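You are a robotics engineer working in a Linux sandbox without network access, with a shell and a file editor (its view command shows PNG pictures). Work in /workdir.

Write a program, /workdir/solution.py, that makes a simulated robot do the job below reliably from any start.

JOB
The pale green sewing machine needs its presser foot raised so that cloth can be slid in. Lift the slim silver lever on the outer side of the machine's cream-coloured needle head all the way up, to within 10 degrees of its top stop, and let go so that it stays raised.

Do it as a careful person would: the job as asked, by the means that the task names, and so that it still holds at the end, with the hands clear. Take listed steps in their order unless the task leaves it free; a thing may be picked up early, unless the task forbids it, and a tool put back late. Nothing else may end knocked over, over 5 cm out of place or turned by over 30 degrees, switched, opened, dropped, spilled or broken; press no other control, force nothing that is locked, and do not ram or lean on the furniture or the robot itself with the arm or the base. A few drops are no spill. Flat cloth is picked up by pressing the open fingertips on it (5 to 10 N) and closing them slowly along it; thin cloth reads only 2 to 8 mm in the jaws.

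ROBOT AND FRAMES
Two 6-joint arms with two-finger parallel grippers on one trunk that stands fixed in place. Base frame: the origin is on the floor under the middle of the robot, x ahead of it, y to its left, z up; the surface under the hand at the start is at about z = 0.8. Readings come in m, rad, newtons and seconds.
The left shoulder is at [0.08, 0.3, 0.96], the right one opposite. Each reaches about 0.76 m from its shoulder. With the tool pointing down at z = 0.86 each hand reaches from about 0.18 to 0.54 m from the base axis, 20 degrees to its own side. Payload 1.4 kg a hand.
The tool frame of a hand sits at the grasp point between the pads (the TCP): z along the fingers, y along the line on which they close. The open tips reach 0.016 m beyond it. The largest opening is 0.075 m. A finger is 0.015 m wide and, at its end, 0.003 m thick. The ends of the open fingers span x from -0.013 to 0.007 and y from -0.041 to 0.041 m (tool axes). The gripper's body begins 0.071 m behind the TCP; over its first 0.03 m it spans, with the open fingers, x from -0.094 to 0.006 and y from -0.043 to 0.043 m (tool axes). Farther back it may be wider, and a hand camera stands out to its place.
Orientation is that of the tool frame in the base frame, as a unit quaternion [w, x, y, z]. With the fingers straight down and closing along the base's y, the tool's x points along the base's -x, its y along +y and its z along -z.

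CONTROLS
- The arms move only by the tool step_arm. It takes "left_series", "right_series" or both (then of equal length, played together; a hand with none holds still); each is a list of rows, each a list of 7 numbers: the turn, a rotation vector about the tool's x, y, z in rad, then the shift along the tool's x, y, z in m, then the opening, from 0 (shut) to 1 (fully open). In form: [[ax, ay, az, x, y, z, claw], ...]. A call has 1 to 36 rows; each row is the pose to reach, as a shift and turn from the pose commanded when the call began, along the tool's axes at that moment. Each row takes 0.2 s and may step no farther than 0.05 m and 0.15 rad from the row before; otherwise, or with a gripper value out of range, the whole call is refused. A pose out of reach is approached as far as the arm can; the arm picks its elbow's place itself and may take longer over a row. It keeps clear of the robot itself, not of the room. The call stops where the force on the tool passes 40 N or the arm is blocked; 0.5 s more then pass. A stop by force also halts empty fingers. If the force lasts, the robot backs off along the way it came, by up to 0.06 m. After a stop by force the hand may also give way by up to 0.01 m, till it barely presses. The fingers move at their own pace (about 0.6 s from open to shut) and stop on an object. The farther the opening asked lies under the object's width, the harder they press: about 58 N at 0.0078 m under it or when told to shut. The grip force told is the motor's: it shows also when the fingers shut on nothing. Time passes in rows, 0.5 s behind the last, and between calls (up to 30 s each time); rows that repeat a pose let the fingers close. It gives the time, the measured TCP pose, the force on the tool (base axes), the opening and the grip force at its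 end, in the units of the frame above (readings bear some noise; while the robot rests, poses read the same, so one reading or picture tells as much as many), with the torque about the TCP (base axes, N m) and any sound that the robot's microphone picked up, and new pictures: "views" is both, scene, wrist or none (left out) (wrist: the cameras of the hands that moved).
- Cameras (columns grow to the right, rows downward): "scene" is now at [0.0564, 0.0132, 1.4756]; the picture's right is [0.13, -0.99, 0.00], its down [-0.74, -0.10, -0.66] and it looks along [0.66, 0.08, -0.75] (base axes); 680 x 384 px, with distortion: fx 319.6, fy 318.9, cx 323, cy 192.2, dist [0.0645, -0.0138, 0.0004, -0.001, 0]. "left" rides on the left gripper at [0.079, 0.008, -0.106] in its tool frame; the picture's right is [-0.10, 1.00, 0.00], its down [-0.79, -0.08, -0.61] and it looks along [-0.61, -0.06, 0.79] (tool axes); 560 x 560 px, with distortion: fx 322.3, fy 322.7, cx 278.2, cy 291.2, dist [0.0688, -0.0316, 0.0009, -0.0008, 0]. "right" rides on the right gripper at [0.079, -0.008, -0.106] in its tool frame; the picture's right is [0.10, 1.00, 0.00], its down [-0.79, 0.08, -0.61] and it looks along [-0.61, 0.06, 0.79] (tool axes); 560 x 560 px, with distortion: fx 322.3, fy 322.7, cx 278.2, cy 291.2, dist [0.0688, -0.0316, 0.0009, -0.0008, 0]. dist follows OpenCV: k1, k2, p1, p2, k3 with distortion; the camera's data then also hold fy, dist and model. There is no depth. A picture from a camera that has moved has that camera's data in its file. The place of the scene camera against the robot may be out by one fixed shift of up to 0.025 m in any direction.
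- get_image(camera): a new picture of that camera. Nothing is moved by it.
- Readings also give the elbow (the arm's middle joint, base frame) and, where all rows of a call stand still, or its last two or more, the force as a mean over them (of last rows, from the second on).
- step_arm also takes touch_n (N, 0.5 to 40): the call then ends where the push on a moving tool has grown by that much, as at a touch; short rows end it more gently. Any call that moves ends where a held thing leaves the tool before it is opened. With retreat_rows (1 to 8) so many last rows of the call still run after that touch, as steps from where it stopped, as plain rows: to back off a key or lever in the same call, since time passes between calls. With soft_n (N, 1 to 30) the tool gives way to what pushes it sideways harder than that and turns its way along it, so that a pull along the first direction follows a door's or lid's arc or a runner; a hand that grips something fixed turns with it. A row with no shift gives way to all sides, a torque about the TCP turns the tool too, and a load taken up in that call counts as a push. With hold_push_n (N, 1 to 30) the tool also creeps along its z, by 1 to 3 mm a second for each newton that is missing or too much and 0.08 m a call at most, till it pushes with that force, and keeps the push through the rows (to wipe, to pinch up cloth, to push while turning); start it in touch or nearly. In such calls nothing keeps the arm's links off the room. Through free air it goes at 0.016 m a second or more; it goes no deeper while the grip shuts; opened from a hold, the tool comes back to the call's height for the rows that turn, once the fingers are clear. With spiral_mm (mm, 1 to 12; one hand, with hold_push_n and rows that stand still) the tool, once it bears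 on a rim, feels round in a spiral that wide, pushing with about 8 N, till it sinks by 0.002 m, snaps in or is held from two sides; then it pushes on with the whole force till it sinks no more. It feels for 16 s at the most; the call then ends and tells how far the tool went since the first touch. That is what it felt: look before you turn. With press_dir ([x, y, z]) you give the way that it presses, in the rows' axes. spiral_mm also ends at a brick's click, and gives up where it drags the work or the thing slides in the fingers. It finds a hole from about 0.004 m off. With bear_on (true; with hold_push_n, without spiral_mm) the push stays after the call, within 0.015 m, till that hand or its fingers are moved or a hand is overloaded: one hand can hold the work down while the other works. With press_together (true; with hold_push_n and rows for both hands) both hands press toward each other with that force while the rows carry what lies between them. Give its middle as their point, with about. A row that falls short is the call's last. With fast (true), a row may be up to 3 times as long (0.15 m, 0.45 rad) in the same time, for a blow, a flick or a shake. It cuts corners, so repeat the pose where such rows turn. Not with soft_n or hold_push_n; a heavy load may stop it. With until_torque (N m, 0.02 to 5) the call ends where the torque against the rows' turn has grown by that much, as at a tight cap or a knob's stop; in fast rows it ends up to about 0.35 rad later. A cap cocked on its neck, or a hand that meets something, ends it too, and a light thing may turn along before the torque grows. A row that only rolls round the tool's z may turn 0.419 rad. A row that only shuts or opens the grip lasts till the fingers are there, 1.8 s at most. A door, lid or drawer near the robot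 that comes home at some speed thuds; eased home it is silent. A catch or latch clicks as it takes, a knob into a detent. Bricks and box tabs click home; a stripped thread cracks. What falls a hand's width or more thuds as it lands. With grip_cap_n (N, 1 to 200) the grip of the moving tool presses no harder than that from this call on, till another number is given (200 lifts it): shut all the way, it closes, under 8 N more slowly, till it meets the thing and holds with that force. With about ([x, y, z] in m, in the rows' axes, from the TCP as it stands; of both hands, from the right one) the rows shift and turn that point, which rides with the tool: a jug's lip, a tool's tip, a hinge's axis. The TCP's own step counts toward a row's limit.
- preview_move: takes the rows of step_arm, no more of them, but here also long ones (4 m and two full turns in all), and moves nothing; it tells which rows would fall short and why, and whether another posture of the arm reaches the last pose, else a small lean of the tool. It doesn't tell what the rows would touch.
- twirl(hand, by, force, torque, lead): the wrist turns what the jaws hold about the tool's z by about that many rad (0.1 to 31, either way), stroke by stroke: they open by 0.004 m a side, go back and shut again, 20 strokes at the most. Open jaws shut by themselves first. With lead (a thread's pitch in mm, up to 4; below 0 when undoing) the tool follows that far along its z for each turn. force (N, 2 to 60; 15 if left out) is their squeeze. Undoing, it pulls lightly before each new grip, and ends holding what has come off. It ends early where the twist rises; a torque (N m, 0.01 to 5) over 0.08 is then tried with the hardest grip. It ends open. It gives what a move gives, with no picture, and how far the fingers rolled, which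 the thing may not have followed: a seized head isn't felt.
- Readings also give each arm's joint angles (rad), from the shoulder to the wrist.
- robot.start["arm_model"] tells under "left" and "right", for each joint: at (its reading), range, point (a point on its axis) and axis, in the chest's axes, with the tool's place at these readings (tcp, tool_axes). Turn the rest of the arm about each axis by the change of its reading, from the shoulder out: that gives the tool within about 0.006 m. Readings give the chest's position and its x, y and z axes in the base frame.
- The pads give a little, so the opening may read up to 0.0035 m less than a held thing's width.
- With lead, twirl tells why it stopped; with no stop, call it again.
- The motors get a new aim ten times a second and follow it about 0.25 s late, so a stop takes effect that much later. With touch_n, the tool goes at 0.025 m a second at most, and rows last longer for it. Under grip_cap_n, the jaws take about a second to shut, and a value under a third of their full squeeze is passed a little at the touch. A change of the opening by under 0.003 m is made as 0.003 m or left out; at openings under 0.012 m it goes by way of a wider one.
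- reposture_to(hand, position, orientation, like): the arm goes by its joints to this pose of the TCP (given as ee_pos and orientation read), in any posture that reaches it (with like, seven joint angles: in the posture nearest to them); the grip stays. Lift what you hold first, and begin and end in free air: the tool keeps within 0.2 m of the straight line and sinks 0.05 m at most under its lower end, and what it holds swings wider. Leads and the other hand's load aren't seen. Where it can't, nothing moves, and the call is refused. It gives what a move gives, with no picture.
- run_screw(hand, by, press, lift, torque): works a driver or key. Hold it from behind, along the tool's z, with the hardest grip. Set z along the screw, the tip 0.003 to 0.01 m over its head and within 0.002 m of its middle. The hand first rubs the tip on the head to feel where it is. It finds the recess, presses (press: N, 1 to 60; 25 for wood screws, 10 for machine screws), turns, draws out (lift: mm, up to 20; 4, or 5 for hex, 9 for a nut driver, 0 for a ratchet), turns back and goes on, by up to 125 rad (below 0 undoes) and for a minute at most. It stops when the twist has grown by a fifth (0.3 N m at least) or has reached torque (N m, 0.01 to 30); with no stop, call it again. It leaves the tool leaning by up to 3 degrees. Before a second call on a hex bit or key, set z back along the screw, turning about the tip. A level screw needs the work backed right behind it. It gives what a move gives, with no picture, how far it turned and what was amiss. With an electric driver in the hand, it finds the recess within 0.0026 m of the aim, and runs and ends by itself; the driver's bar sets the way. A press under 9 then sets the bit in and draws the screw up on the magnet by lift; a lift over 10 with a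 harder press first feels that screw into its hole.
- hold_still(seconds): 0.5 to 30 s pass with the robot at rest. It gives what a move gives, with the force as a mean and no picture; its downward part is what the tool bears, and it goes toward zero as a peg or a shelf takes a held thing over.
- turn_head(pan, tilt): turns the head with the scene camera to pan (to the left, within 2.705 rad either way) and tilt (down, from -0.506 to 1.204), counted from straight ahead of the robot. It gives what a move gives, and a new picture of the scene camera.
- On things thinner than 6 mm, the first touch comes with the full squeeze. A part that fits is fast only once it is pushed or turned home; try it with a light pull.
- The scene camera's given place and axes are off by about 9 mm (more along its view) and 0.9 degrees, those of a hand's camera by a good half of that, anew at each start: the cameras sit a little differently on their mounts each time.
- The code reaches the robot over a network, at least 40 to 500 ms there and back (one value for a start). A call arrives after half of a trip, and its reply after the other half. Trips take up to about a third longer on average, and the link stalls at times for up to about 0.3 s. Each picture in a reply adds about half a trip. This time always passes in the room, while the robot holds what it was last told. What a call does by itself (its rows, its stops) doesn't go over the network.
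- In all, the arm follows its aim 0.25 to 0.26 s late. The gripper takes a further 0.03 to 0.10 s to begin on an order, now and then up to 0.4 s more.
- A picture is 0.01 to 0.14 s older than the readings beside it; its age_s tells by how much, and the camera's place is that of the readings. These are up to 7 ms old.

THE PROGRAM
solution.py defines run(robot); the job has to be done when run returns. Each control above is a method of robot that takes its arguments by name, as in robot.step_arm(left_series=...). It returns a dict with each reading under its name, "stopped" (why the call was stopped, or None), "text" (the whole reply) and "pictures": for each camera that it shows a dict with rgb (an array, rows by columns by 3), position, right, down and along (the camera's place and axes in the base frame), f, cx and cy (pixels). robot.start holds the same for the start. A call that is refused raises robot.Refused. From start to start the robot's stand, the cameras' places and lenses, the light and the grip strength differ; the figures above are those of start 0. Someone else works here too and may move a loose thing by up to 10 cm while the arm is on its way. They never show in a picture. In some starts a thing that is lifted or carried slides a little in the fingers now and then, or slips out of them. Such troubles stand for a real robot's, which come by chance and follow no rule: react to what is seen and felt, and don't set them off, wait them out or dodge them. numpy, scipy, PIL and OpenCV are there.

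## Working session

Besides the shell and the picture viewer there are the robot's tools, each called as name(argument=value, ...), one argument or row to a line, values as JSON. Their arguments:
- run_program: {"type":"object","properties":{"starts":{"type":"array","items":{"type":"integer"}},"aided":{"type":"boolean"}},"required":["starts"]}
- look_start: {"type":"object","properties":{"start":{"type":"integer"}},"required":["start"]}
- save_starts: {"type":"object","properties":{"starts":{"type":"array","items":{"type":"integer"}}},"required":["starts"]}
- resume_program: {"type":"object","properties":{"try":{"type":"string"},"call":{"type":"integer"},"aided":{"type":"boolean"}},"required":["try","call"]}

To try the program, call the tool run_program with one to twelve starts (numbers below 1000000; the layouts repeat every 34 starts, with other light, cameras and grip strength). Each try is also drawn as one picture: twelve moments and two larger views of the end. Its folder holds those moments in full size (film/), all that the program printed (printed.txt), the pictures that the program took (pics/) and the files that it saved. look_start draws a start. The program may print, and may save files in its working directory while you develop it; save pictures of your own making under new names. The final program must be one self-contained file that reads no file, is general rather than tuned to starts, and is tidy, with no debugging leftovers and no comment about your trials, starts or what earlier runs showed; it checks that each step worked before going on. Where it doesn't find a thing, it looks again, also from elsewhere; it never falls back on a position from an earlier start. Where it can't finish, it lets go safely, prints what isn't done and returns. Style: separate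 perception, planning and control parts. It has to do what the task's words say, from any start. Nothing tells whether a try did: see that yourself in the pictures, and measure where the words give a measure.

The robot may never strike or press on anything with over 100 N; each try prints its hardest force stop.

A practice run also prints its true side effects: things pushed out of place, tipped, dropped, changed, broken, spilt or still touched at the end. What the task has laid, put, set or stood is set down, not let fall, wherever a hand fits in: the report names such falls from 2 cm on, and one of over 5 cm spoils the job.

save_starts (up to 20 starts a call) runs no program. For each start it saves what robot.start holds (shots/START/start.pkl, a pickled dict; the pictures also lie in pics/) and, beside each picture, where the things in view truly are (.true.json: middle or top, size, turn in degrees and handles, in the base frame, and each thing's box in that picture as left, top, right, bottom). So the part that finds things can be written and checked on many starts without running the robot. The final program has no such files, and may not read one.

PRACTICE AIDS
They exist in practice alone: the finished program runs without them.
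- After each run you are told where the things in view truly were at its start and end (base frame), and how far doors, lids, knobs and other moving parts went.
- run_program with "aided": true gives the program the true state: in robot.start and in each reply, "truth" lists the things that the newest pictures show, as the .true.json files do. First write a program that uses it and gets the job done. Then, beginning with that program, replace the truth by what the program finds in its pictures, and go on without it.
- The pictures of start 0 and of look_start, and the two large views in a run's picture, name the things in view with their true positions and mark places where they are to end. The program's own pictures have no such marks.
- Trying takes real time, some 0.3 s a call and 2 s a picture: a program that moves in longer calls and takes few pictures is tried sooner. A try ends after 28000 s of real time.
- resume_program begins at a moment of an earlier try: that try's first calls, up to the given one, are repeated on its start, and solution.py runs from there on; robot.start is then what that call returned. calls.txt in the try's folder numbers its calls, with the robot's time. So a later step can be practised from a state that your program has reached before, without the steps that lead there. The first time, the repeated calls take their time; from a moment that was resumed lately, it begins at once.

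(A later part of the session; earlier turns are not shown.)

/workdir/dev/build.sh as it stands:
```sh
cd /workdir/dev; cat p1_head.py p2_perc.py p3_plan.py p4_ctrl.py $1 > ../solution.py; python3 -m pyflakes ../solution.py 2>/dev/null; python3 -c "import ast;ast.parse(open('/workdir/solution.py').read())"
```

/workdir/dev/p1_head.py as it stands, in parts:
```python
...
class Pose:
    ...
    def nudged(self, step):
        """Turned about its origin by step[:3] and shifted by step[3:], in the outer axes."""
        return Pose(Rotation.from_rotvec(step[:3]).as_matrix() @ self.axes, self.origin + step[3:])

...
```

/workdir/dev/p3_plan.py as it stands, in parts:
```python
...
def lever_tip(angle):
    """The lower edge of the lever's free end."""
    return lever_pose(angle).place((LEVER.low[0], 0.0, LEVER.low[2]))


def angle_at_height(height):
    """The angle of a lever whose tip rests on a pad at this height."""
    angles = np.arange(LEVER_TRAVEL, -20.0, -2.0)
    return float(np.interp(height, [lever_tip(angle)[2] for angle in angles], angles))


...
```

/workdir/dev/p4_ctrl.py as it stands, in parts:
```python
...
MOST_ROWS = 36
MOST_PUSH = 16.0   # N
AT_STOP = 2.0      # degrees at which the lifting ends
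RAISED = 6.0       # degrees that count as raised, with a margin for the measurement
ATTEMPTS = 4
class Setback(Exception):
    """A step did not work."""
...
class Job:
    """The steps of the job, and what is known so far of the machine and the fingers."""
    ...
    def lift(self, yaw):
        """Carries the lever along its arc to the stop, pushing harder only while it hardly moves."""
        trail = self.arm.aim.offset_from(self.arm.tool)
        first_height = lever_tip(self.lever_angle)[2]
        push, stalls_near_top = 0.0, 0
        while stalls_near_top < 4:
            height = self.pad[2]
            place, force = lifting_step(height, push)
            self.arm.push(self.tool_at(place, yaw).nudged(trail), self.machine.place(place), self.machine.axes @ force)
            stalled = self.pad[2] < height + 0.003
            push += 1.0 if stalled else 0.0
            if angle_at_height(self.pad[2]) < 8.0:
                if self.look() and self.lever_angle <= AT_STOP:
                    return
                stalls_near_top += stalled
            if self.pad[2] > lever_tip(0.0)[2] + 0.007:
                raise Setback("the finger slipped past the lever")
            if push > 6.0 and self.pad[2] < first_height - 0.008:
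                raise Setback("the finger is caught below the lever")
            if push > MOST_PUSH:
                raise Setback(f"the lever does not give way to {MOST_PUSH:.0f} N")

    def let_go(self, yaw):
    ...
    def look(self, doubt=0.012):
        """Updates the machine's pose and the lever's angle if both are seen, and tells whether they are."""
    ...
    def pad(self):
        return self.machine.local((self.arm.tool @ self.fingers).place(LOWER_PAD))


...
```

run_program(
  starts=[2,3,6,7,8,11],
  aided=true,
)

```text
start 2: the program ran to its end; ended at 51 s after 37 calls; force stops 0; side effects: none; picture: runs/009_start2/film.png
truly, at the start (base frame, m): presser foot lever middle [0.725, -0.088, 0.978], turned to 60.0 degrees (shut 0.0, open 60.0); quilt block middle [0.567, -0.372, 0.801], its own corners [[0.488, -0.32, 0.801], [0.517, -0.445, 0.801], [0.642, -0.422, 0.801], [0.614, -0.297, 0.801]], 100% lying open; quilt block middle [0.572, -0.212, 0.801], its own corners [[0.5, -0.152, 0.801], [0.513, -0.279, 0.801], [0.641, -0.272, 0.801], [0.628, -0.144, 0.802]], 100% lying open; thimble middle [0.523, -0.48, 0.811], turned -90.0 degrees; wool pressing mat middle [0.638, 0.24, 0.806], turned -90.0 degrees; bobbin drawer middle [0.668, -0.24, 0.82], slid to 0.0 (shut 0.0, open 0.062); thread spool middle [0.538, -0.57, 0.822], turned -90.0 degrees; quilt block middle [0.581, -0.053, 0.801], its own corners [[0.518, 0.016, 0.801], [0.515, -0.112, 0.801], [0.642, -0.12, 0.801], [0.645, 0.008, 0.801]], 100% lying open; stitch dial middle [0.672, -0.43, 0.99], turned to 0.0 degrees (shut 0.0, open 120.0); sew key middle [0.693, -0.335, 1.032], slid to -0.0 (shut 0.0, open 0.004); sewing machine middle [0.738, -0.285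, 0.946], turned -90.0 degrees; thread spool middle [0.548, -0.615, 0.822], turned -90.0 degrees; needle bar middle [0.718, -0.138, 0.942], slid to -0.0 (shut 0.0, open 0.02); presser foot middle [0.738, -0.135, 0.893], slid to 0.011 (shut 0.0, open 0.012); thread spool middle [0.738, -0.41, 1.097], turned -90.0 degrees; handwheel middle [0.738, -0.5, 1.02], turned to -0.0 degrees (shut 0.0, open 360.0)
truly, at the end (base frame, m): presser foot lever middle [0.713, -0.088, 1.0], turned to 0.0 degrees (shut 0.0, open 60.0); quilt block middle [0.581, -0.053, 0.801], its own corners [[0.518, 0.016, 0.801], [0.515, -0.112, 0.801], [0.642, -0.12, 0.801], [0.645, 0.008, 0.801]], 100% lying open; needle bar middle [0.718, -0.138, 0.942], slid to -0.0 (shut 0.0, open 0.02); wool pressing mat middle [0.638, 0.24, 0.806], turned -90.0 degrees; presser foot middle [0.738, -0.135, 0.904], slid to 0.0 (shut 0.0, open 0.012); quilt block middle [0.572, -0.212, 0.801], its own corners [[0.5, -0.152, 0.801], [0.513, -0.279, 0.801], [0.641, -0.272, 0.801], [0.628, -0.144, 0.802]], 100% lying open; bobbin drawer middle [0.668, -0.24, 0.82], slid to 0.0 (shut 0.0, open 0.062); sew key middle [0.693, -0.335, 1.032], slid to -0.0 (shut 0.0, open 0.004); sewing machine middle [0.738, -0.285, 0.946], turned -90.0 degrees; quilt block middle [0.567, -0.372, 0.801], its own corners [[0.488, -0.32, 0.801], [0.517, -0.445, 0.801], [0.642, -0.422, 0.801], [0.614, -0.297, 0.801]], 100% lying open; stitch dial middle [0.672, -0.43, 0.99], turned to 0.0 degrees (shut 0.0, open 120.0)
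truly, parts that move: presser foot lever turns from 0 (shut) to 60 (open) degrees: 60 at the start, -0 to 60 on the way, 0 at the end; bobbin drawer slides from 0 (shut) to 62 (open) mm: 0 at the start, 0 to 0 on the way, 0 at the end; stitch dial turns from 0 (shut) to 120 (open) degrees: 0 at the start, 0 to 0 on the way, 0 at the end; sew key slides from 0 (shut) to 4 (open) mm: -0 at the start, -0 to -0 on the way, -0 at the end; needle bar slides from 0 (shut) to 20 (open) mm: -0 at the start, -0 to -0 on the way, -0 at the end; presser foot slides from 0 (shut) to 12 (open) mm: 11 at the start, 0 to 11 on the way, 0 at the end; handwheel turns from 0 (shut) to 360 (open) degrees: -0 at the start, -0 to -0 on the way, -0 at the end; iron heat dial turns from 0 (shut) to 270 (open) degrees: 0 at the start, 0 to 0 on the way, 0 at the end
Done: the lever stays raised, 0 degrees from its top stop.
 max push 6.0 yaw -39.0 min machine 0.72 lever [(60.0, 0.88), (60.0, 0.93), (60.0, 0.92), (1.0, 0.78), (0.0, 0.87)]

start 3: the program ran to its end; ended at 55 s after 35 calls; force stops 0; side effects: none; picture: runs/009_start3/film.png
truly, at the start (base frame, m): presser foot lever middle [0.675, -0.138, 0.978], turned to 60.0 degrees (shut 0.0, open 60.0); quilt block middle [0.522, -0.262, 0.801], its own corners [[0.45, -0.202, 0.801], [0.463, -0.329, 0.801], [0.591, -0.322, 0.801], [0.578, -0.194, 0.802]], 100% lying open; quilt block middle [0.517, -0.422, 0.801], its own corners [[0.438, -0.37, 0.801], [0.467, -0.495, 0.801], [0.592, -0.472, 0.801], [0.564, -0.347, 0.801]], 100% lying open; bobbin drawer middle [0.618, -0.29, 0.82], slid to 0.0 (shut 0.0, open 0.062); wool pressing mat middle [0.588, 0.19, 0.806], turned -90.0 degrees; bobbin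 middle [0.632, -0.29, 0.826], turned -90.0 degrees; thimble middle [0.473, -0.53, 0.811], turned -90.0 degrees; quilt block middle [0.531, -0.103, 0.801], its own corners [[0.468, -0.034, 0.801], [0.465, -0.162, 0.801], [0.592, -0.17, 0.801], [0.595, -0.042, 0.801]], 100% lying open; sewing machine switch middle [0.609, -0.5, 0.867], turned to -0.0 degrees (shut 0.0, open 44.0); sew key middle [0.643, -0.385, 1.032], slid to -0.0 (shut 0.0, open 0.004); needle bar middle [0.668, -0.188, 0.942], slid to -0.0 (shut 0.0, open 0.02); sewing machine middle [0.688, -0.335, 0.946], turned -90.0 degrees; stitch dial middle [0.622, -0.48, 0.99], turned to 0.0 degrees (shut 0.0, open 120.0); presser foot middle [0.688, -0.185, 0.893], slid to 0.011 (shut 0.0, open 0.012); thread spool middle [0.688, -0.46, 1.097], turned -90.0 degrees; handwheel middle [0.688, -0.55, 1.02], turned to -0.0 degrees (shut 0.0, open 360.0)
truly, at the end (base frame, m): presser foot lever middle [0.662, -0.138, 1.0], turned to 0.0 degrees (shut 0.0, open 60.0); quilt block middle [0.531, -0.103, 0.801], its own corners [[0.468, -0.034, 0.801], [0.465, -0.162, 0.801], [0.592, -0.17, 0.801], [0.595, -0.042, 0.801]], 100% lying open; wool pressing mat middle [0.588, 0.19, 0.806], turned -90.0 degrees; needle bar middle [0.668, -0.188, 0.942], slid to -0.0 (shut 0.0, open 0.02); presser foot middle [0.688, -0.185, 0.904], slid to 0.0 (shut 0.0, open 0.012); quilt block middle [0.522, -0.262, 0.801], its own corners [[0.45, -0.202, 0.801], [0.463, -0.329, 0.801], [0.591, -0.322, 0.801], [0.578, -0.194, 0.802]], 100% lying open; bobbin drawer middle [0.618, -0.29, 0.82], slid to 0.0 (shut 0.0, open 0.062); sew key middle [0.643, -0.385, 1.032], slid to -0.0 (shut 0.0, open 0.004); sewing machine middle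 [0.688, -0.335, 0.946], turned -90.0 degrees; quilt block middle [0.517, -0.422, 0.801], its own corners [[0.438, -0.37, 0.801], [0.467, -0.495, 0.801], [0.592, -0.472, 0.801], [0.564, -0.347, 0.801]], 100% lying open
truly, parts that move: presser foot lever turns from 0 (shut) to 60 (open) degrees: 60 at the start, -0 to 60 on the way, 0 at the end; bobbin drawer slides from 0 (shut) to 62 (open) mm: 0 at the start, 0 to 0 on the way, 0 at the end; sewing machine switch turns from 0 (shut) to 44 (open) degrees: -0 at the start, -0 to -0 on the way, -0 at the end; sew key slides from 0 (shut) to 4 (open) mm: -0 at the start, -0 to -0 on the way, -0 at the end; needle bar slides from 0 (shut) to 20 (open) mm: -0 at the start, -0 to -0 on the way, -0 at the end; stitch dial turns from 0 (shut) to 120 (open) degrees: 0 at the start, 0 to 0 on the way, 0 at the end; presser foot slides from 0 (shut) to 12 (open) mm: 11 at the start, 0 to 11 on the way, 0 at the end; handwheel turns from 0 (shut) to 360 (open) degrees: -0 at the start, -0 to -0 on the way, -0 at the end
Done: the lever stays raised, 0 degrees from its top stop.
 max push 3.0 yaw -42.0 min machine 0.66 lever [(58.0, 0.72), (60.0, 0.76), (59.0, 0.73), (0.0, 0.7), (0.0, 0.79)]

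start 6: the program ran to its end; ended at 44 s after 35 calls; force stops 0; side effects: none; picture: runs/009_start6/film.png
truly, at the start (base frame, m): presser foot lever middle [0.675, -0.138, 0.978], turned to 60.0 degrees (shut 0.0, open 60.0); quilt block middle [0.522, -0.262, 0.801], its own corners [[0.45, -0.202, 0.801], [0.463, -0.329, 0.801], [0.591, -0.322, 0.801], [0.578, -0.194, 0.802]], 100% lying open; quilt block middle [0.517, -0.422, 0.801], its own corners [[0.438, -0.37, 0.801], [0.467, -0.495, 0.801], [0.592, -0.472, 0.801], [0.564, -0.347, 0.801]], 100% lying open; bobbin drawer middle [0.618, -0.29, 0.82], slid to 0.0 (shut 0.0, open 0.062); wool pressing mat middle [0.588, 0.19, 0.806], turned -90.0 degrees; bobbin middle [0.632, -0.29, 0.826], turned -90.0 degrees; quilt block middle [0.531, -0.103, 0.801], its own corners [[0.468, -0.034, 0.801], [0.465, -0.162, 0.801], [0.592, -0.17, 0.801], [0.595, -0.042, 0.801]], 100% lying open; sewing machine switch middle [0.609, -0.5, 0.867], turned to -0.0 degrees (shut 0.0, open 44.0); needle bar middle [0.668, -0.188, 0.942], slid to -0.0 (shut 0.0, open 0.02); sew key middle [0.643, -0.385, 1.032], slid to -0.0 (shut 0.0, open 0.004); sewing machine middle [0.688, -0.335, 0.946], turned -90.0 degrees; stitch dial middle [0.622, -0.48, 0.99], turned to 0.0 degrees (shut 0.0, open 120.0); presser foot middle [0.688, -0.185, 0.893], slid to 0.011 (shut 0.0, open 0.012); thread spool middle [0.688, -0.46, 1.097], turned -90.0 degrees; handwheel middle [0.688, -0.55, 1.02], turned to -0.0 degrees (shut 0.0, open 360.0)
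truly, at the end (base frame, m): presser foot lever middle [0.663, -0.138, 1.0], turned to 0.0 degrees (shut 0.0, open 60.0); quilt block middle [0.531, -0.103, 0.801], its own corners [[0.468, -0.034, 0.801], [0.465, -0.162, 0.801], [0.592, -0.17, 0.801], [0.595, -0.042, 0.801]], 100% lying open; needle bar middle [0.668, -0.188, 0.942], slid to -0.0 (shut 0.0, open 0.02); wool pressing mat middle [0.588, 0.19, 0.806], turned -90.0 degrees; presser foot middle [0.688, -0.185, 0.904], slid to 0.0 (shut 0.0, open 0.012); quilt block middle [0.522, -0.262, 0.801], its own corners [[0.45, -0.202, 0.801], [0.463, -0.329, 0.801], [0.591, -0.322, 0.801], [0.578, -0.194, 0.802]], 100% lying open; bobbin drawer middle [0.618, -0.29, 0.82], slid to 0.0 (shut 0.0, open 0.062); sewing machine middle [0.688, -0.335, 0.946], turned -90.0 degrees; sew key middle [0.643, -0.385, 1.032], slid to -0.0 (shut 0.0, open 0.004); iron heat dial middle [0.848, 0.205, 0.879], turned to 0.0 degrees (shut 0.0, open 270.0); quilt block middle [0.517, -0.422, 0.801], its own corners [[0.438, -0.37, 0.801], [0.467, -0.495, 0.801], [0.592, -0.472, 0.801], [0.564, -0.347, 0.801]], 100% lying open; iron middle [0.848, 0.22, 0.876], turned -90.0 degrees
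truly, parts that move: presser foot lever turns from 0 (shut) to 60 (open) degrees: 60 at the start, -0 to 60 on the way, 0 at the end; bobbin drawer slides from 0 (shut) to 62 (open) mm: 0 at the start, 0 to 0 on the way, 0 at the end; sewing machine switch turns from 0 (shut) to 44 (open) degrees: -0 at the start, -0 to -0 on the way, -0 at the end; needle bar slides from 0 (shut) to 20 (open) mm: -0 at the start, -0 to -0 on the way, -0 at the end; sew key slides from 0 (shut) to 4 (open) mm: -0 at the start, -0 to -0 on the way, -0 at the end; stitch dial turns from 0 (shut) to 120 (open) degrees: 0 at the start, 0 to 0 on the way, 0 at the end; presser foot slides from 0 (shut) to 12 (open) mm: 11 at the start, 0 to 11 on the way, 0 at the end; handwheel turns from 0 (shut) to 360 (open) degrees: -0 at the start, -0 to -0 on the way, 0 at the end
Done: the lever stays raised, 0 degrees from its top stop.
 max push 5.0 yaw -42.0 min machine 0.67 lever [(59.0, 0.91), (60.0, 0.93), (60.0, 0.95), (0.0, 0.7), (0.0, 0.81)]

start 7: the program ran to its end; ended at 49 s after 36 calls; force stops 0; side effects: none; picture: runs/009_start7/film.png
truly, at the start (base frame, m): presser foot lever middle [0.725, -0.138, 0.978], turned to 60.0 degrees (shut 0.0, open 60.0); quilt block middle [0.572, -0.262, 0.801], its own corners [[0.5, -0.202, 0.801], [0.513, -0.329, 0.801], [0.641, -0.322, 0.801], [0.628, -0.194, 0.802]], 100% lying open; quilt block middle [0.567, -0.422, 0.801], its own corners [[0.488, -0.37, 0.801], [0.517, -0.495, 0.801], [0.642, -0.472, 0.801], [0.614, -0.347, 0.801]], 100% lying open; thimble middle [0.523, -0.53, 0.811], turned -90.0 degrees; wool pressing mat middle [0.638, 0.19, 0.806], turned -90.0 degrees; bobbin drawer middle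 [0.668, -0.29, 0.82], slid to 0.0 (shut 0.0, open 0.062); quilt block middle [0.581, -0.103, 0.801], its own corners [[0.518, -0.034, 0.801], [0.515, -0.162, 0.801], [0.642, -0.17, 0.801], [0.645, -0.042, 0.801]], 100% lying open; sewing machine switch middle [0.659, -0.5, 0.867], turned to -0.0 degrees (shut 0.0, open 44.0); sew key middle [0.693, -0.385, 1.032], slid to -0.0 (shut 0.0, open 0.004); needle bar middle [0.718, -0.188, 0.942], slid to -0.0 (shut 0.0, open 0.02); stitch dial middle [0.672, -0.48, 0.99], turned to 0.0 degrees (shut 0.0, open 120.0); sewing machine middle [0.738, -0.335, 0.946], turned -90.0 degrees; thread spool middle [0.538, -0.62, 0.822], turned -90.0 degrees; presser foot middle [0.738, -0.185, 0.893], slid to 0.011 (shut 0.0, open 0.012); thread spool middle [0.738, -0.46, 1.097], turned -90.0 degrees; handwheel middle [0.738, -0.55, 1.02], turned to -0.0 degrees (shut 0.0, open 360.0)
truly, at the end (base frame, m): presser foot lever middle [0.713, -0.138, 1.0], turned to 0.0 degrees (shut 0.0, open 60.0); quilt block middle [0.581, -0.103, 0.801], its own corners [[0.518, -0.034, 0.801], [0.515, -0.162, 0.801], [0.642, -0.17, 0.801], [0.645, -0.042, 0.801]], 100% lying open; needle bar middle [0.718, -0.188, 0.942], slid to -0.0 (shut 0.0, open 0.02); presser foot middle [0.738, -0.185, 0.904], slid to 0.0 (shut 0.0, open 0.012); quilt block middle [0.572, -0.262, 0.801], its own corners [[0.5, -0.202, 0.801], [0.513, -0.329, 0.801], [0.641, -0.322, 0.801], [0.628, -0.194, 0.802]], 100% lying open; wool pressing mat middle [0.638, 0.19, 0.806], turned -90.0 degrees; bobbin drawer middle [0.668, -0.29, 0.82], slid to 0.0 (shut 0.0, open 0.062); sewing machine middle [0.738, -0.335, 0.946], turned -90.0 degrees; sew key middle [0.693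, -0.385, 1.032], slid to -0.0 (shut 0.0, open 0.004); quilt block middle [0.567, -0.422, 0.801], its own corners [[0.488, -0.37, 0.801], [0.517, -0.495, 0.801], [0.642, -0.472, 0.801], [0.614, -0.347, 0.801]], 100% lying open; iron heat dial middle [0.898, 0.205, 0.879], turned to 0.0 degrees (shut 0.0, open 270.0); stitch dial middle [0.672, -0.48, 0.99], turned to 0.0 degrees (shut 0.0, open 120.0)
truly, parts that move: presser foot lever turns from 0 (shut) to 60 (open) degrees: 60 at the start, -0 to 60 on the way, 0 at the end; bobbin drawer slides from 0 (shut) to 62 (open) mm: 0 at the start, 0 to 0 on the way, 0 at the end; sewing machine switch turns from 0 (shut) to 44 (open) degrees: -0 at the start, -0 to -0 on the way, -0 at the end; sew key slides from 0 (shut) to 4 (open) mm: -0 at the start, -0 to -0 on the way, -0 at the end; needle bar slides from 0 (shut) to 20 (open) mm: -0 at the start, -0 to -0 on the way, -0 at the end; stitch dial turns from 0 (shut) to 120 (open) degrees: 0 at the start, 0 to 0 on the way, 0 at the end; presser foot slides from 0 (shut) to 12 (open) mm: 11 at the start, 0 to 11 on the way, 0 at the end; handwheel turns from 0 (shut) to 360 (open) degrees: -0 at the start, -0 to -0 on the way, 0 at the end
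Done: the lever stays raised, 0 degrees from its top stop.
 max push 4.0 yaw -42.0 min machine 0.64 lever [(59.0, 0.92), (59.0, 0.83), (59.0, 0.85), (11.0, 0.62), (2.0, 0.61), (0.0, 0.79)]

start 8: the program ran to its end; ended at 59 s after 46 calls; force stops 0; side effects: none; picture: runs/009_start8/film.png
truly, at the start (base frame, m): presser foot lever middle [0.725, -0.088, 0.978], turned to 60.0 degrees (shut 0.0, open 60.0); quilt block middle [0.567, -0.372, 0.801], its own corners [[0.488, -0.32, 0.801], [0.517, -0.445, 0.801], [0.642, -0.422, 0.801], [0.614, -0.297, 0.801]], 100% lying open; quilt block middle [0.572, -0.212, 0.801], its own corners [[0.5, -0.152, 0.801], [0.513, -0.279, 0.801], [0.641, -0.272, 0.801], [0.628, -0.144, 0.802]], 100% lying open; thimble middle [0.523, -0.48, 0.811], turned -90.0 degrees; wool pressing mat middle [0.638, 0.24, 0.806], turned -90.0 degrees; bobbin drawer middle [0.668, -0.24, 0.82], slid to 0.0 (shut 0.0, open 0.062); sewing machine switch middle [0.659, -0.45, 0.867], turned to -0.0 degrees (shut 0.0, open 44.0); thread spool middle [0.538, -0.57, 0.822], turned -90.0 degrees; quilt block middle [0.581, -0.053, 0.801], its own corners [[0.518, 0.016, 0.801], [0.515, -0.112, 0.801], [0.642, -0.12, 0.801], [0.645, 0.008, 0.801]], 100% lying open; stitch dial middle [0.672, -0.43, 0.99], turned to 0.0 degrees (shut 0.0, open 120.0); sew key middle [0.693, -0.335, 1.032], slid to -0.0 (shut 0.0, open 0.004); sewing machine middle [0.738, -0.285, 0.946], turned -90.0 degrees; needle bar middle [0.718, -0.138, 0.942], slid to -0.0 (shut 0.0, open 0.02); presser foot middle [0.738, -0.135, 0.893], slid to 0.011 (shut 0.0, open 0.012); thread spool middle [0.738, -0.41, 1.097], turned -90.0 degrees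; handwheel middle [0.738, -0.5, 1.02], turned to -0.0 degrees (shut 0.0, open 360.0)
truly, at the end (base frame, m): presser foot lever middle [0.712, -0.088, 1.0], turned to 0.0 degrees (shut 0.0, open 60.0); needle bar middle [0.718, -0.138, 0.942], slid to -0.0 (shut 0.0, open 0.02); quilt block middle [0.581, -0.053, 0.801], its own corners [[0.518, 0.016, 0.801], [0.515, -0.112, 0.801], [0.642, -0.12, 0.801], [0.645, 0.008, 0.801]], 100% lying open; presser foot middle [0.738, -0.135, 0.904], slid to 0.0 (shut 0.0, open 0.012); quilt block middle [0.572, -0.212, 0.801], its own corners [[0.5, -0.152, 0.801], [0.513, -0.279, 0.801], [0.641, -0.272, 0.801], [0.628, -0.144, 0.802]], 100% lying open; wool pressing mat middle [0.638, 0.24, 0.806], turned -90.0 degrees; bobbin drawer middle [0.668, -0.24, 0.82], slid to 0.0 (shut 0.0, open 0.062); sew key middle [0.693, -0.335, 1.032], slid to -0.0 (shut 0.0, open 0.004); sewing machine middle [0.738, -0.285, 0.946], turned -90.0 degrees; quilt block middle [0.567, -0.372, 0.801], its own corners [[0.488, -0.32, 0.801], [0.517, -0.445, 0.801], [0.642, -0.422, 0.801], [0.614, -0.297, 0.801]], 100% lying open; stitch dial middle [0.672, -0.43, 0.99], turned to 0.0 degrees (shut 0.0, open 120.0); thread spool middle [0.738, -0.41, 1.097], turned -90.0 degrees
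truly, parts that move: presser foot lever turns from 0 (shut) to 60 (open) degrees: 60 at the start, -0 to 60 on the way, 0 at the end; bobbin drawer slides from 0 (shut) to 62 (open) mm: 0 at the start, 0 to 0 on the way, 0 at the end; sewing machine switch turns from 0 (shut) to 44 (open) degrees: -0 at the start, -0 to -0 on the way, -0 at the end; stitch dial turns from 0 (shut) to 120 (open) degrees: 0 at the start, 0 to 0 on the way, 0 at the end; sew key slides from 0 (shut) to 4 (open) mm: -0 at the start, -0 to -0 on the way, -0 at the end; needle bar slides from 0 (shut) to 20 (open) mm: -0 at the start, -0 to -0 on the way, -0 at the end; presser foot slides from 0 (shut) to 12 (open) mm: 11 at the start, 0 to 11 on the way, 0 at the end; handwheel turns from 0 (shut) to 360 (open) degrees: -0 at the start, -0 to -0 on the way, -0 at the end
Done: the lever stays raised, 0 degrees from its top stop.
 max push 5.0 yaw -42.0 min machine 0.67 lever [(60.0, 0.89), (60.0, 0.93), (60.0, 0.85), (4.0, 0.68), (3.0, 0.71), (3.0, 0.7), (3.0, 0.7), (3.0, 0.7), (0.0, 0.71), (0.0, 0.73)]

start 11: the program ran to its end; ended at 45 s after 35 calls; force stops 0; side effects: none; picture: runs/009_start11/film.png
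truly, at the start (base frame, m): presser foot lever middle [0.725, -0.088, 0.978], turned to 60.0 degrees (shut 0.0, open 60.0); quilt block middle [0.567, -0.372, 0.801], its own corners [[0.488, -0.32, 0.801], [0.517, -0.445, 0.801], [0.642, -0.422, 0.801], [0.614, -0.297, 0.801]], 100% lying open; quilt block middle [0.572, -0.212, 0.801], its own corners [[0.5, -0.152, 0.801], [0.513, -0.279, 0.801], [0.641, -0.272, 0.801], [0.628, -0.144, 0.802]], 100% lying open; thimble middle [0.523, -0.48, 0.811], turned -90.0 degrees; wool pressing mat middle [0.638, 0.24, 0.806], turned -90.0 degrees; bobbin drawer middle [0.668, -0.24, 0.82], slid to 0.0 (shut 0.0, open 0.062); thread spool middle [0.538, -0.57, 0.822], turned -90.0 degrees; quilt block middle [0.581, -0.053, 0.801], its own corners [[0.518, 0.016, 0.801], [0.515, -0.112, 0.801], [0.642, -0.12, 0.801], [0.645, 0.008, 0.801]], 100% lying open; stitch dial middle [0.672, -0.43, 0.99], turned to 0.0 degrees (shut 0.0, open 120.0); sew key middle [0.693, -0.335, 1.032], slid to -0.0 (shut 0.0, open 0.004); sewing machine middle [0.738, -0.285, 0.946], turned -90.0 degrees; thread spool middle [0.548, -0.615, 0.822], turned -90.0 degrees; needle bar middle [0.718, -0.138, 0.942], slid to -0.0 (shut 0.0, open 0.02); presser foot middle [0.738, -0.135, 0.893], slid to 0.011 (shut 0.0, open 0.012); thread spool middle [0.738, -0.41, 1.097], turned -90.0 degrees; handwheel middle [0.738, -0.5, 1.02], turned to -0.0 degrees (shut 0.0, open 360.0)
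truly, at the end (base frame, m): presser foot lever middle [0.713, -0.088, 1.0], turned to 0.0 degrees (shut 0.0, open 60.0); quilt block middle [0.581, -0.053, 0.801], its own corners [[0.518, 0.016, 0.801], [0.515, -0.112, 0.801], [0.642, -0.12, 0.801], [0.645, 0.008, 0.801]], 100% lying open; needle bar middle [0.718, -0.138, 0.942], slid to -0.0 (shut 0.0, open 0.02); wool pressing mat middle [0.638, 0.24, 0.806], turned -90.0 degrees; presser foot middle [0.738, -0.135, 0.904], slid to 0.0 (shut 0.0, open 0.012); quilt block middle [0.572, -0.212, 0.801], its own corners [[0.5, -0.152, 0.801], [0.513, -0.279, 0.801], [0.641, -0.272, 0.801], [0.628, -0.144, 0.802]], 100% lying open; bobbin drawer middle [0.668, -0.24, 0.82], slid to 0.0 (shut 0.0, open 0.062); sew key middle [0.693, -0.335, 1.032], slid to -0.0 (shut 0.0, open 0.004); sewing machine middle [0.738, -0.285, 0.946], turned -90.0 degrees; quilt block middle [0.567, -0.372, 0.801], its own corners [[0.488, -0.32, 0.801], [0.517, -0.445, 0.801], [0.642, -0.422, 0.801], [0.614, -0.297, 0.801]], 100% lying open; stitch dial middle [0.672, -0.43, 0.99], turned to 0.0 degrees (shut 0.0, open 120.0)
truly, parts that move: presser foot lever turns from 0 (shut) to 60 (open) degrees: 60 at the start, -0 to 60 on the way, 0 at the end; bobbin drawer slides from 0 (shut) to 62 (open) mm: 0 at the start, 0 to 0 on the way, 0 at the end; stitch dial turns from 0 (shut) to 120 (open) degrees: 0 at the start, 0 to 0 on the way, 0 at the end; sew key slides from 0 (shut) to 4 (open) mm: -0 at the start, -0 to -0 on the way, -0 at the end; needle bar slides from 0 (shut) to 20 (open) mm: -0 at the start, -0 to -0 on the way, -0 at the end; presser foot slides from 0 (shut) to 12 (open) mm: 11 at the start, 0 to 11 on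 the way, 0 at the end; handwheel turns from 0 (shut) to 360 (open) degrees: -0 at the start, -0 to -0 on the way, -0 at the end; iron heat dial turns from 0 (shut) to 270 (open) degrees: 0 at the start, 0 to 0 on the way, 0 at the end
Done: the lever stays raised, 0 degrees from its top stop.
 max push 6.0 yaw -36.0 min machine 0.66 lever [(59.0, 0.83), (60.0, 0.94), (59.0, 0.89), (1.0, 0.74), (0.0, 0.82)]
```

```bash
cd /workdir/dev; sed -n '8,40p' ../runs/009_start11/trace.txt | cut -c1-105; python3 - <<'EOF'
def sub(f,*pairs):
    s=open(f).read()
    for a,b in pairs:
        assert s.count(a)==1,(f,a,s.count(a)); s=s.replace(a,b)
    open(f,'w').write(s)
sub('p4_ctrl.py',
('''        push, stalls_near_top = 0.0, 0
        while stalls_near_top < 4:
''','''        push, stalls_at_top = 0.0, 0
        while push <= MOST_PUSH:
'''),
('''            push += 1.0 if stalled else 0.0
            if angle_at_height(self.pad[2]) < 8.0:
                if self.look() and self.lever_angle <= AT_STOP:
                    return
                stalls_near_top += stalled
            if self.pad[2] > lever_tip(0.0)[2] + 0.007:
                raise Setback("the finger slipped past the lever")
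            if push > 6.0 and self.pad[2] < first_height - 0.008:
                raise Setback("the finger is caught below the lever")
            if push > MOST_PUSH:
                raise Setback(f"the lever does not give way to {MOST_PUSH:.0f} N")
''','''            angle = angle_at_height(self.pad[2])
            if angle < NEAR_STOP and self.look():
                angle = self.lever_angle
            if stalled:
                push += PUSH_STEP
                stalls_at_top += angle < RAISED
            if angle <= AT_STOP or stalls_at_top >= 4:
                return
            if self.pad[2] > lever_tip(0.0)[2] + 0.007:
                raise Setback("the finger slipped past the lever")
            if push > MOST_PUSH / 2 and self.pad[2] < first_height - 0.008:
                raise Setback("the finger is caught below the lever")
        raise Setback(f"the lever does not give way to {MOST_PUSH:.0f} N")
'''),
('''MOST_PUSH = 16.0   # N
AT_STOP = 2.0      # degrees at which the lifting ends
''','''PUSH_STEP = 1.0    # N
MOST_PUSH = 16.0   # N
NEAR_STOP = 8.0    # degrees from which the lifting is watched
AT_STOP = 2.0      # degrees at which it ends
'''))
EOF
cat dbg.py > dbg2.py; cat >> dbg2.py <<'EOF'
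_ft=find_machine_on_table; _N={'scene':0,'lift':0,'insp':0}
def find_machine_on_table(v):
    m=_ft(v); _N['scene']+=1; print('scene',m and m.origin*1000)
    return m.nudged(np.array([0,0,0,-.04,.13,0])) if _N['scene']==1 else m
_l2=lifting_step
def lifting_step(h,p):
    if _N['lift']<2 and angle_at_height(h)<(48,30)[_N['lift']]: _N['lift']+=1; raise Setback('injected')
    return _l2(h,p)
_in=Job.inspect
def _ins(s):
    _N['insp']+=1
    if _N['insp']==2: raise Setback('injected blind')
    _in(s)
Job.inspect=_ins
EOF
sh build.sh dbg2.py
```

```text
   LOOK 0.79 PAD [-45.8  38.6 -52.6] moved [-12.8   6.2  14.8]
   LOOK      lever 59.0 0.83 [60.0]
pad [-21.7  25.2 -49.7] rot [ 0.3 -0.4 -0.2] lead [ 1.5 -1.6 -6.7] F [3.0, 2.4, -1.0]  
pad [-20.4  21.1 -73.2] rot [-0.8  1.1  0.3] lead [ 1.9 -1.9 10.9] F [3.5, 2.1, -0.7]  
pad [-20.1  15.6 -60.3] rot [-0.2  0.4  0. ] lead [ 0.5 -1.3 15.2] F [-1.2, 0.3, -1.4]  
   LOOK 0.72 PAD [-20.6  14.9 -60.6] moved [0.3 1.  0.6]
   LOOK      lever 60.0 0.94 [60.0]
pad [-21.9  12.1 -52. ] rot [ 0.2 -0.3 -0.1] lead [-0.2 -1.6 10.7] F [5.2, 3.6, 0.2]  
pad [-23.2   8.2 -59. ] rot [ 0.2 -0.1 -0.3] lead [-0.1 -1.4 13.3] F [12.6, 7.1, -2.3]  
pad [-24.3   3.6 -53.5] rot [-0.1  0.2 -0.1] lead [-0.2 -1.3 10.6] F [9.1, 4.7, -2.4]  
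pad [-25.1   0.9 -57.2] rot [0.1 0.  0.4] lead [ 0.2 -2.1 11.7] F [8.9, 6.0, -1.4]  
   LOOK 0.73 PAD [-29.3   1.4 -53.3] moved [ 3.8 -1.6 -4.6]
   LOOK      lever 59.0 0.89 [60.0]
pad [-31.5   0.4 -51. ] rot [-0.7  0.7  0.3] lead [ 1.6 -6.6 17.6] F [-0.5, 1.5, -3.0] push 0.0 
pad [-31.9  -0.  -48.2] rot [-0.7  0.7 -0.1] lead [ 0.7 -5.9 19.4] F [-2.6, -0.4, -2.1] push 1.0 
pad [-34.2  -0.4 -47.5] rot [-0.9  0.8  0.1] lead [-0.6 -5.  26.3] F [9.2, 5.7, -2.4] push 2.0 
pad [-35.4  -0.6 -46.6] rot [-0.9  1.  -0.1] lead [-1.8 -4.4 32.1] F [4.0, 2.8, -5.3] push 3.0 
pad [-37.8  -0.8 -45. ] rot [-1.1  1.  -0.7] lead [-2.2 -4.  38.1] F [11.4, 6.1, -4.6] push 4.0 
pad [-43.4  -0.7 -42.1] rot [-1.3  1.  -1.4] lead [-0.3 -4.  44.3] F [-2.8, -1.3, -2.0] push 5.0 
pad [-49.3  -1.6 -27.1] rot [-0.4 -0.2 -2. ] lead [ 0.4 -3.5 41.8] F [8.2, 5.9, -4.1] push 6.0 
pad [-56.5  -1.7  -6.6] rot [ 0.2 -1.5 -1.5] lead [-1.7 -4.6 49.7] F [7.8, 5.0, -5.6] push 6.0 
   LOOK 0.68 PAD [-56.5   3.9  -5.4] moved [-0.2 -6.  -1.4]
   LOOK      lever 1.0 0.74 [-0.0]
pad [-55.3   5.3 -10. ] rot [-0.1 -2.4 -1.3] lead [ -0.4  -0.8 -10.6] F [-8.9, -5.1, 2.0]  
pad [-55.7  41.7 -15.2] rot [ 0.2 -0.6  0.2] lead [ 0.4  0.2 -5. ] F [-10.3, -6.2, -0.2]  
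pad [-59.6  43.5 -34.3] rot [ 0.5 -0.6 -1.5] lead [ -0.7  -1.8 -10.9] F [3.0, 2.1, 2.1]  
   LOOK 0.78 PAD [-53.6  37.1 -37.5] moved [-5.6  7.8  4.3]
   LOOK      lever 0.0 0.82 [0.0]
Done: the lever stays raised, 0 degrees from its top stop.
pad [-119.1   50.7  -66.7] rot [-0.9 -0.9  9.8] lead [-1.   1.   5.7] F [5.7, 4.5, -1.9]  
pad [-198.5   58.5  -47.7] rot [ 2.7 -5.5 26.4] lead [-2.7  0.2  3.3] F [4.0, 2.7, -2.8]  
```

run_program(
  starts=[9,14],
  aided=true,
)

```text
start 9: the program ran to its end; ended at 133 s after 93 calls; force stops 0; side effects: none; picture: runs/010_start9/film.png
truly, at the start (base frame, m): presser foot lever middle [0.675, -0.138, 0.978], turned to 60.0 degrees (shut 0.0, open 60.0); quilt block middle [0.522, -0.262, 0.801], its own corners [[0.45, -0.202, 0.801], [0.463, -0.329, 0.801], [0.591, -0.322, 0.801], [0.578, -0.194, 0.802]], 100% lying open; quilt block middle [0.517, -0.422, 0.801], its own corners [[0.438, -0.37, 0.801], [0.467, -0.495, 0.801], [0.592, -0.472, 0.801], [0.564, -0.347, 0.801]], 100% lying open; bobbin drawer middle [0.618, -0.29, 0.82], slid to 0.0 (shut 0.0, open 0.062); wool pressing mat middle [0.588, 0.19, 0.806], turned -90.0 degrees; bobbin middle [0.632, -0.29, 0.826], turned -90.0 degrees; thimble middle [0.473, -0.53, 0.811], turned -90.0 degrees; quilt block middle [0.531, -0.103, 0.801], its own corners [[0.468, -0.034, 0.801], [0.465, -0.162, 0.801], [0.592, -0.17, 0.801], [0.595, -0.042, 0.801]], 100% lying open; sew key middle [0.643, -0.385, 1.032], slid to -0.0 (shut 0.0, open 0.004); needle bar middle [0.668, -0.188, 0.942], slid to -0.0 (shut 0.0, open 0.02); sewing machine middle [0.688, -0.335, 0.946], turned -90.0 degrees; stitch dial middle [0.622, -0.48, 0.99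], turned to 0.0 degrees (shut 0.0, open 120.0); presser foot middle [0.688, -0.185, 0.893], slid to 0.011 (shut 0.0, open 0.012); thread spool middle [0.488, -0.62, 0.822], turned -90.0 degrees; thread spool middle [0.688, -0.46, 1.097], turned -90.0 degrees; handwheel middle [0.688, -0.55, 1.02], turned to -0.0 degrees (shut 0.0, open 360.0)
truly, at the end (base frame, m): presser foot lever middle [0.662, -0.138, 1.0], turned to 0.0 degrees (shut 0.0, open 60.0); wool pressing mat middle [0.588, 0.19, 0.806], turned -90.0 degrees; quilt block middle [0.531, -0.103, 0.801], its own corners [[0.468, -0.034, 0.801], [0.465, -0.162, 0.801], [0.592, -0.17, 0.801], [0.595, -0.042, 0.801]], 100% lying open; needle bar middle [0.668, -0.188, 0.942], slid to -0.0 (shut 0.0, open 0.02); presser foot middle [0.688, -0.185, 0.904], slid to 0.0 (shut 0.0, open 0.012); quilt block middle [0.522, -0.262, 0.801], its own corners [[0.45, -0.202, 0.801], [0.463, -0.329, 0.801], [0.591, -0.322, 0.801], [0.578, -0.194, 0.802]], 100% lying open; bobbin drawer middle [0.618, -0.29, 0.82], slid to 0.0 (shut 0.0, open 0.062); sew key middle [0.643, -0.385, 1.032], slid to -0.0 (shut 0.0, open 0.004); sewing machine middle [0.688, -0.335, 0.946], turned -90.0 degrees
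truly, parts that move: presser foot lever turns from 0 (shut) to 60 (open) degrees: 60 at the start, -0 to 60 on the way, 0 at the end; bobbin drawer slides from 0 (shut) to 62 (open) mm: 0 at the start, 0 to 0 on the way, 0 at the end; sew key slides from 0 (shut) to 4 (open) mm: -0 at the start, -0 to -0 on the way, -0 at the end; needle bar slides from 0 (shut) to 20 (open) mm: -0 at the start, -0 to -0 on the way, -0 at the end; stitch dial turns from 0 (shut) to 120 (open) degrees: 0 at the start, 0 to 0 on the way, 0 at the end; presser foot slides from 0 (shut) to 12 (open) mm: 11 at the start, 0 to 11 on the way, 0 at the end; handwheel turns from 0 (shut) to 360 (open) degrees: -0 at the start, -0 to -0 on the way, -0 at the end; sewing machine switch turns from 0 (shut) to 44 (open) degrees: -0 at the start, -0 to -0 on the way, -0 at the end
scene [ 677.1 -128.5 1009.1]
The approach was broken off: the hand's camera did not find the machine.
scene [ 679.2 -127.5 1006.9]
The lift was broken off: injected.
scene [ 674.8 -132.8 1010.4]
The lift was broken off: injected.
Done: the lever stays raised, 0 degrees from its top stop.
 max push 3.0 yaw -42.0 min machine 0.34 lever [(59.0, 0.93), (60.0, 0.89), (60.0, 0.88), (48.0, 0.89), (48.0, 0.91), (48.0, 0.87), (22.0, 0.83), (22.0, 0.78), (22.0, 0.78), (8.0, 0.76), (3.0, 0.69), (2.0, 0.72), (0.0, 0.81)]

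start 14: the program ran to its end; ended at 156 s after 94 calls; force stops 0; side effects: none; picture: runs/010_start14/film.png
truly, at the start (base frame, m): presser foot lever middle [0.725, -0.088, 0.978], turned to 60.0 degrees (shut 0.0, open 60.0); quilt block middle [0.567, -0.372, 0.801], its own corners [[0.488, -0.32, 0.801], [0.517, -0.445, 0.801], [0.642, -0.422, 0.801], [0.614, -0.297, 0.801]], 100% lying open; quilt block middle [0.572, -0.212, 0.801], its own corners [[0.5, -0.152, 0.801], [0.513, -0.279, 0.801], [0.641, -0.272, 0.801], [0.628, -0.144, 0.802]], 100% lying open; thimble middle [0.523, -0.48, 0.811], turned -90.0 degrees; wool pressing mat middle [0.638, 0.24, 0.806], turned -90.0 degrees; bobbin drawer middle [0.668, -0.24, 0.82], slid to 0.0 (shut 0.0, open 0.062); bobbin middle [0.682, -0.24, 0.826], turned -90.0 degrees; thread spool middle [0.538, -0.57, 0.822], turned -90.0 degrees; quilt block middle [0.581, -0.053, 0.801], its own corners [[0.518, 0.016, 0.801], [0.515, -0.112, 0.801], [0.642, -0.12, 0.801], [0.645, 0.008, 0.801]], 100% lying open; stitch dial middle [0.672, -0.43, 0.99], turned to 0.0 degrees (shut 0.0, open 120.0); sew key middle [0.693, -0.335, 1.032], slid to -0.0 (shut 0.0, open 0.004); sewing machine middle [0.738, -0.285, 0.946], turned -90.0 degrees; thread spool middle [0.548, -0.615, 0.822], turned -90.0 degrees; needle bar middle [0.718, -0.138, 0.942], slid to -0.0 (shut 0.0, open 0.02); presser foot middle [0.738, -0.135, 0.893], slid to 0.011 (shut 0.0, open 0.012); thread spool middle [0.738, -0.41, 1.097], turned -90.0 degrees
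truly, at the end (base frame, m): presser foot lever middle [0.713, -0.088, 1.0], turned to 0.0 degrees (shut 0.0, open 60.0); quilt block middle [0.581, -0.053, 0.801], its own corners [[0.518, 0.016, 0.801], [0.515, -0.112, 0.801], [0.642, -0.12, 0.801], [0.645, 0.008, 0.801]], 100% lying open; needle bar middle [0.718, -0.138, 0.942], slid to -0.0 (shut 0.0, open 0.02); wool pressing mat middle [0.638, 0.24, 0.806], turned -90.0 degrees; presser foot middle [0.738, -0.135, 0.904], slid to 0.0 (shut 0.0, open 0.012); quilt block middle [0.572, -0.212, 0.801], its own corners [[0.5, -0.152, 0.801], [0.513, -0.279, 0.801], [0.641, -0.272, 0.801], [0.628, -0.144, 0.802]], 100% lying open; bobbin drawer middle [0.668, -0.24, 0.82], slid to 0.0 (shut 0.0, open 0.062); sew key middle [0.693, -0.335, 1.032], slid to -0.0 (shut 0.0, open 0.004); sewing machine middle [0.738, -0.285, 0.946], turned -90.0 degrees; quilt block middle [0.567, -0.372, 0.801], its own corners [[0.488, -0.32, 0.801], [0.517, -0.445, 0.801], [0.642, -0.422, 0.801], [0.614, -0.297, 0.801]], 100% lying open
truly, parts that move: presser foot lever turns from 0 (shut) to 60 (open) degrees: 60 at the start, -0 to 60 on the way, 0 at the end; bobbin drawer slides from 0 (shut) to 62 (open) mm: 0 at the start, 0 to 0 on the way, 0 at the end; stitch dial turns from 0 (shut) to 120 (open) degrees: 0 at the start, 0 to 0 on the way, 0 at the end; sew key slides from 0 (shut) to 4 (open) mm: -0 at the start, -0 to -0 on the way, -0 at the end; needle bar slides from 0 (shut) to 20 (open) mm: -0 at the start, -0 to -0 on the way, -0 at the end; presser foot slides from 0 (shut) to 12 (open) mm: 11 at the start, 0 to 11 on the way, 0 at the end; iron heat dial turns from 0 (shut) to 270 (open) degrees: 0 at the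 start, 0 to 0 on the way, 0 at the end; sewing machine switch turns from 0 (shut) to 44 (open) degrees: -0 at the start, -0 to -0 on the way, -0 at the end
scene [ 749.1 -100.8 1006.6]
The approach was broken off: the hand's camera did not find the machine.
scene [ 751.6 -100.3 1005.6]
The lift was broken off: injected.
scene [ 748.5 -100.7 1005. ]
The lift was broken off: injected.
Done: the lever stays raised, 1 degrees from its top stop.
 max push 2.0 yaw -42.0 min machine 0.41 lever [(60.0, 0.91), (60.0, 0.84), (60.0, 0.83), (47.0, 0.71), (48.0, 0.78), (48.0, 0.79), (32.0, 0.8), (32.0, 0.82), (31.0, 0.73), (6.0, 0.76), (1.0, 0.72), (1.0, 0.68)]
```

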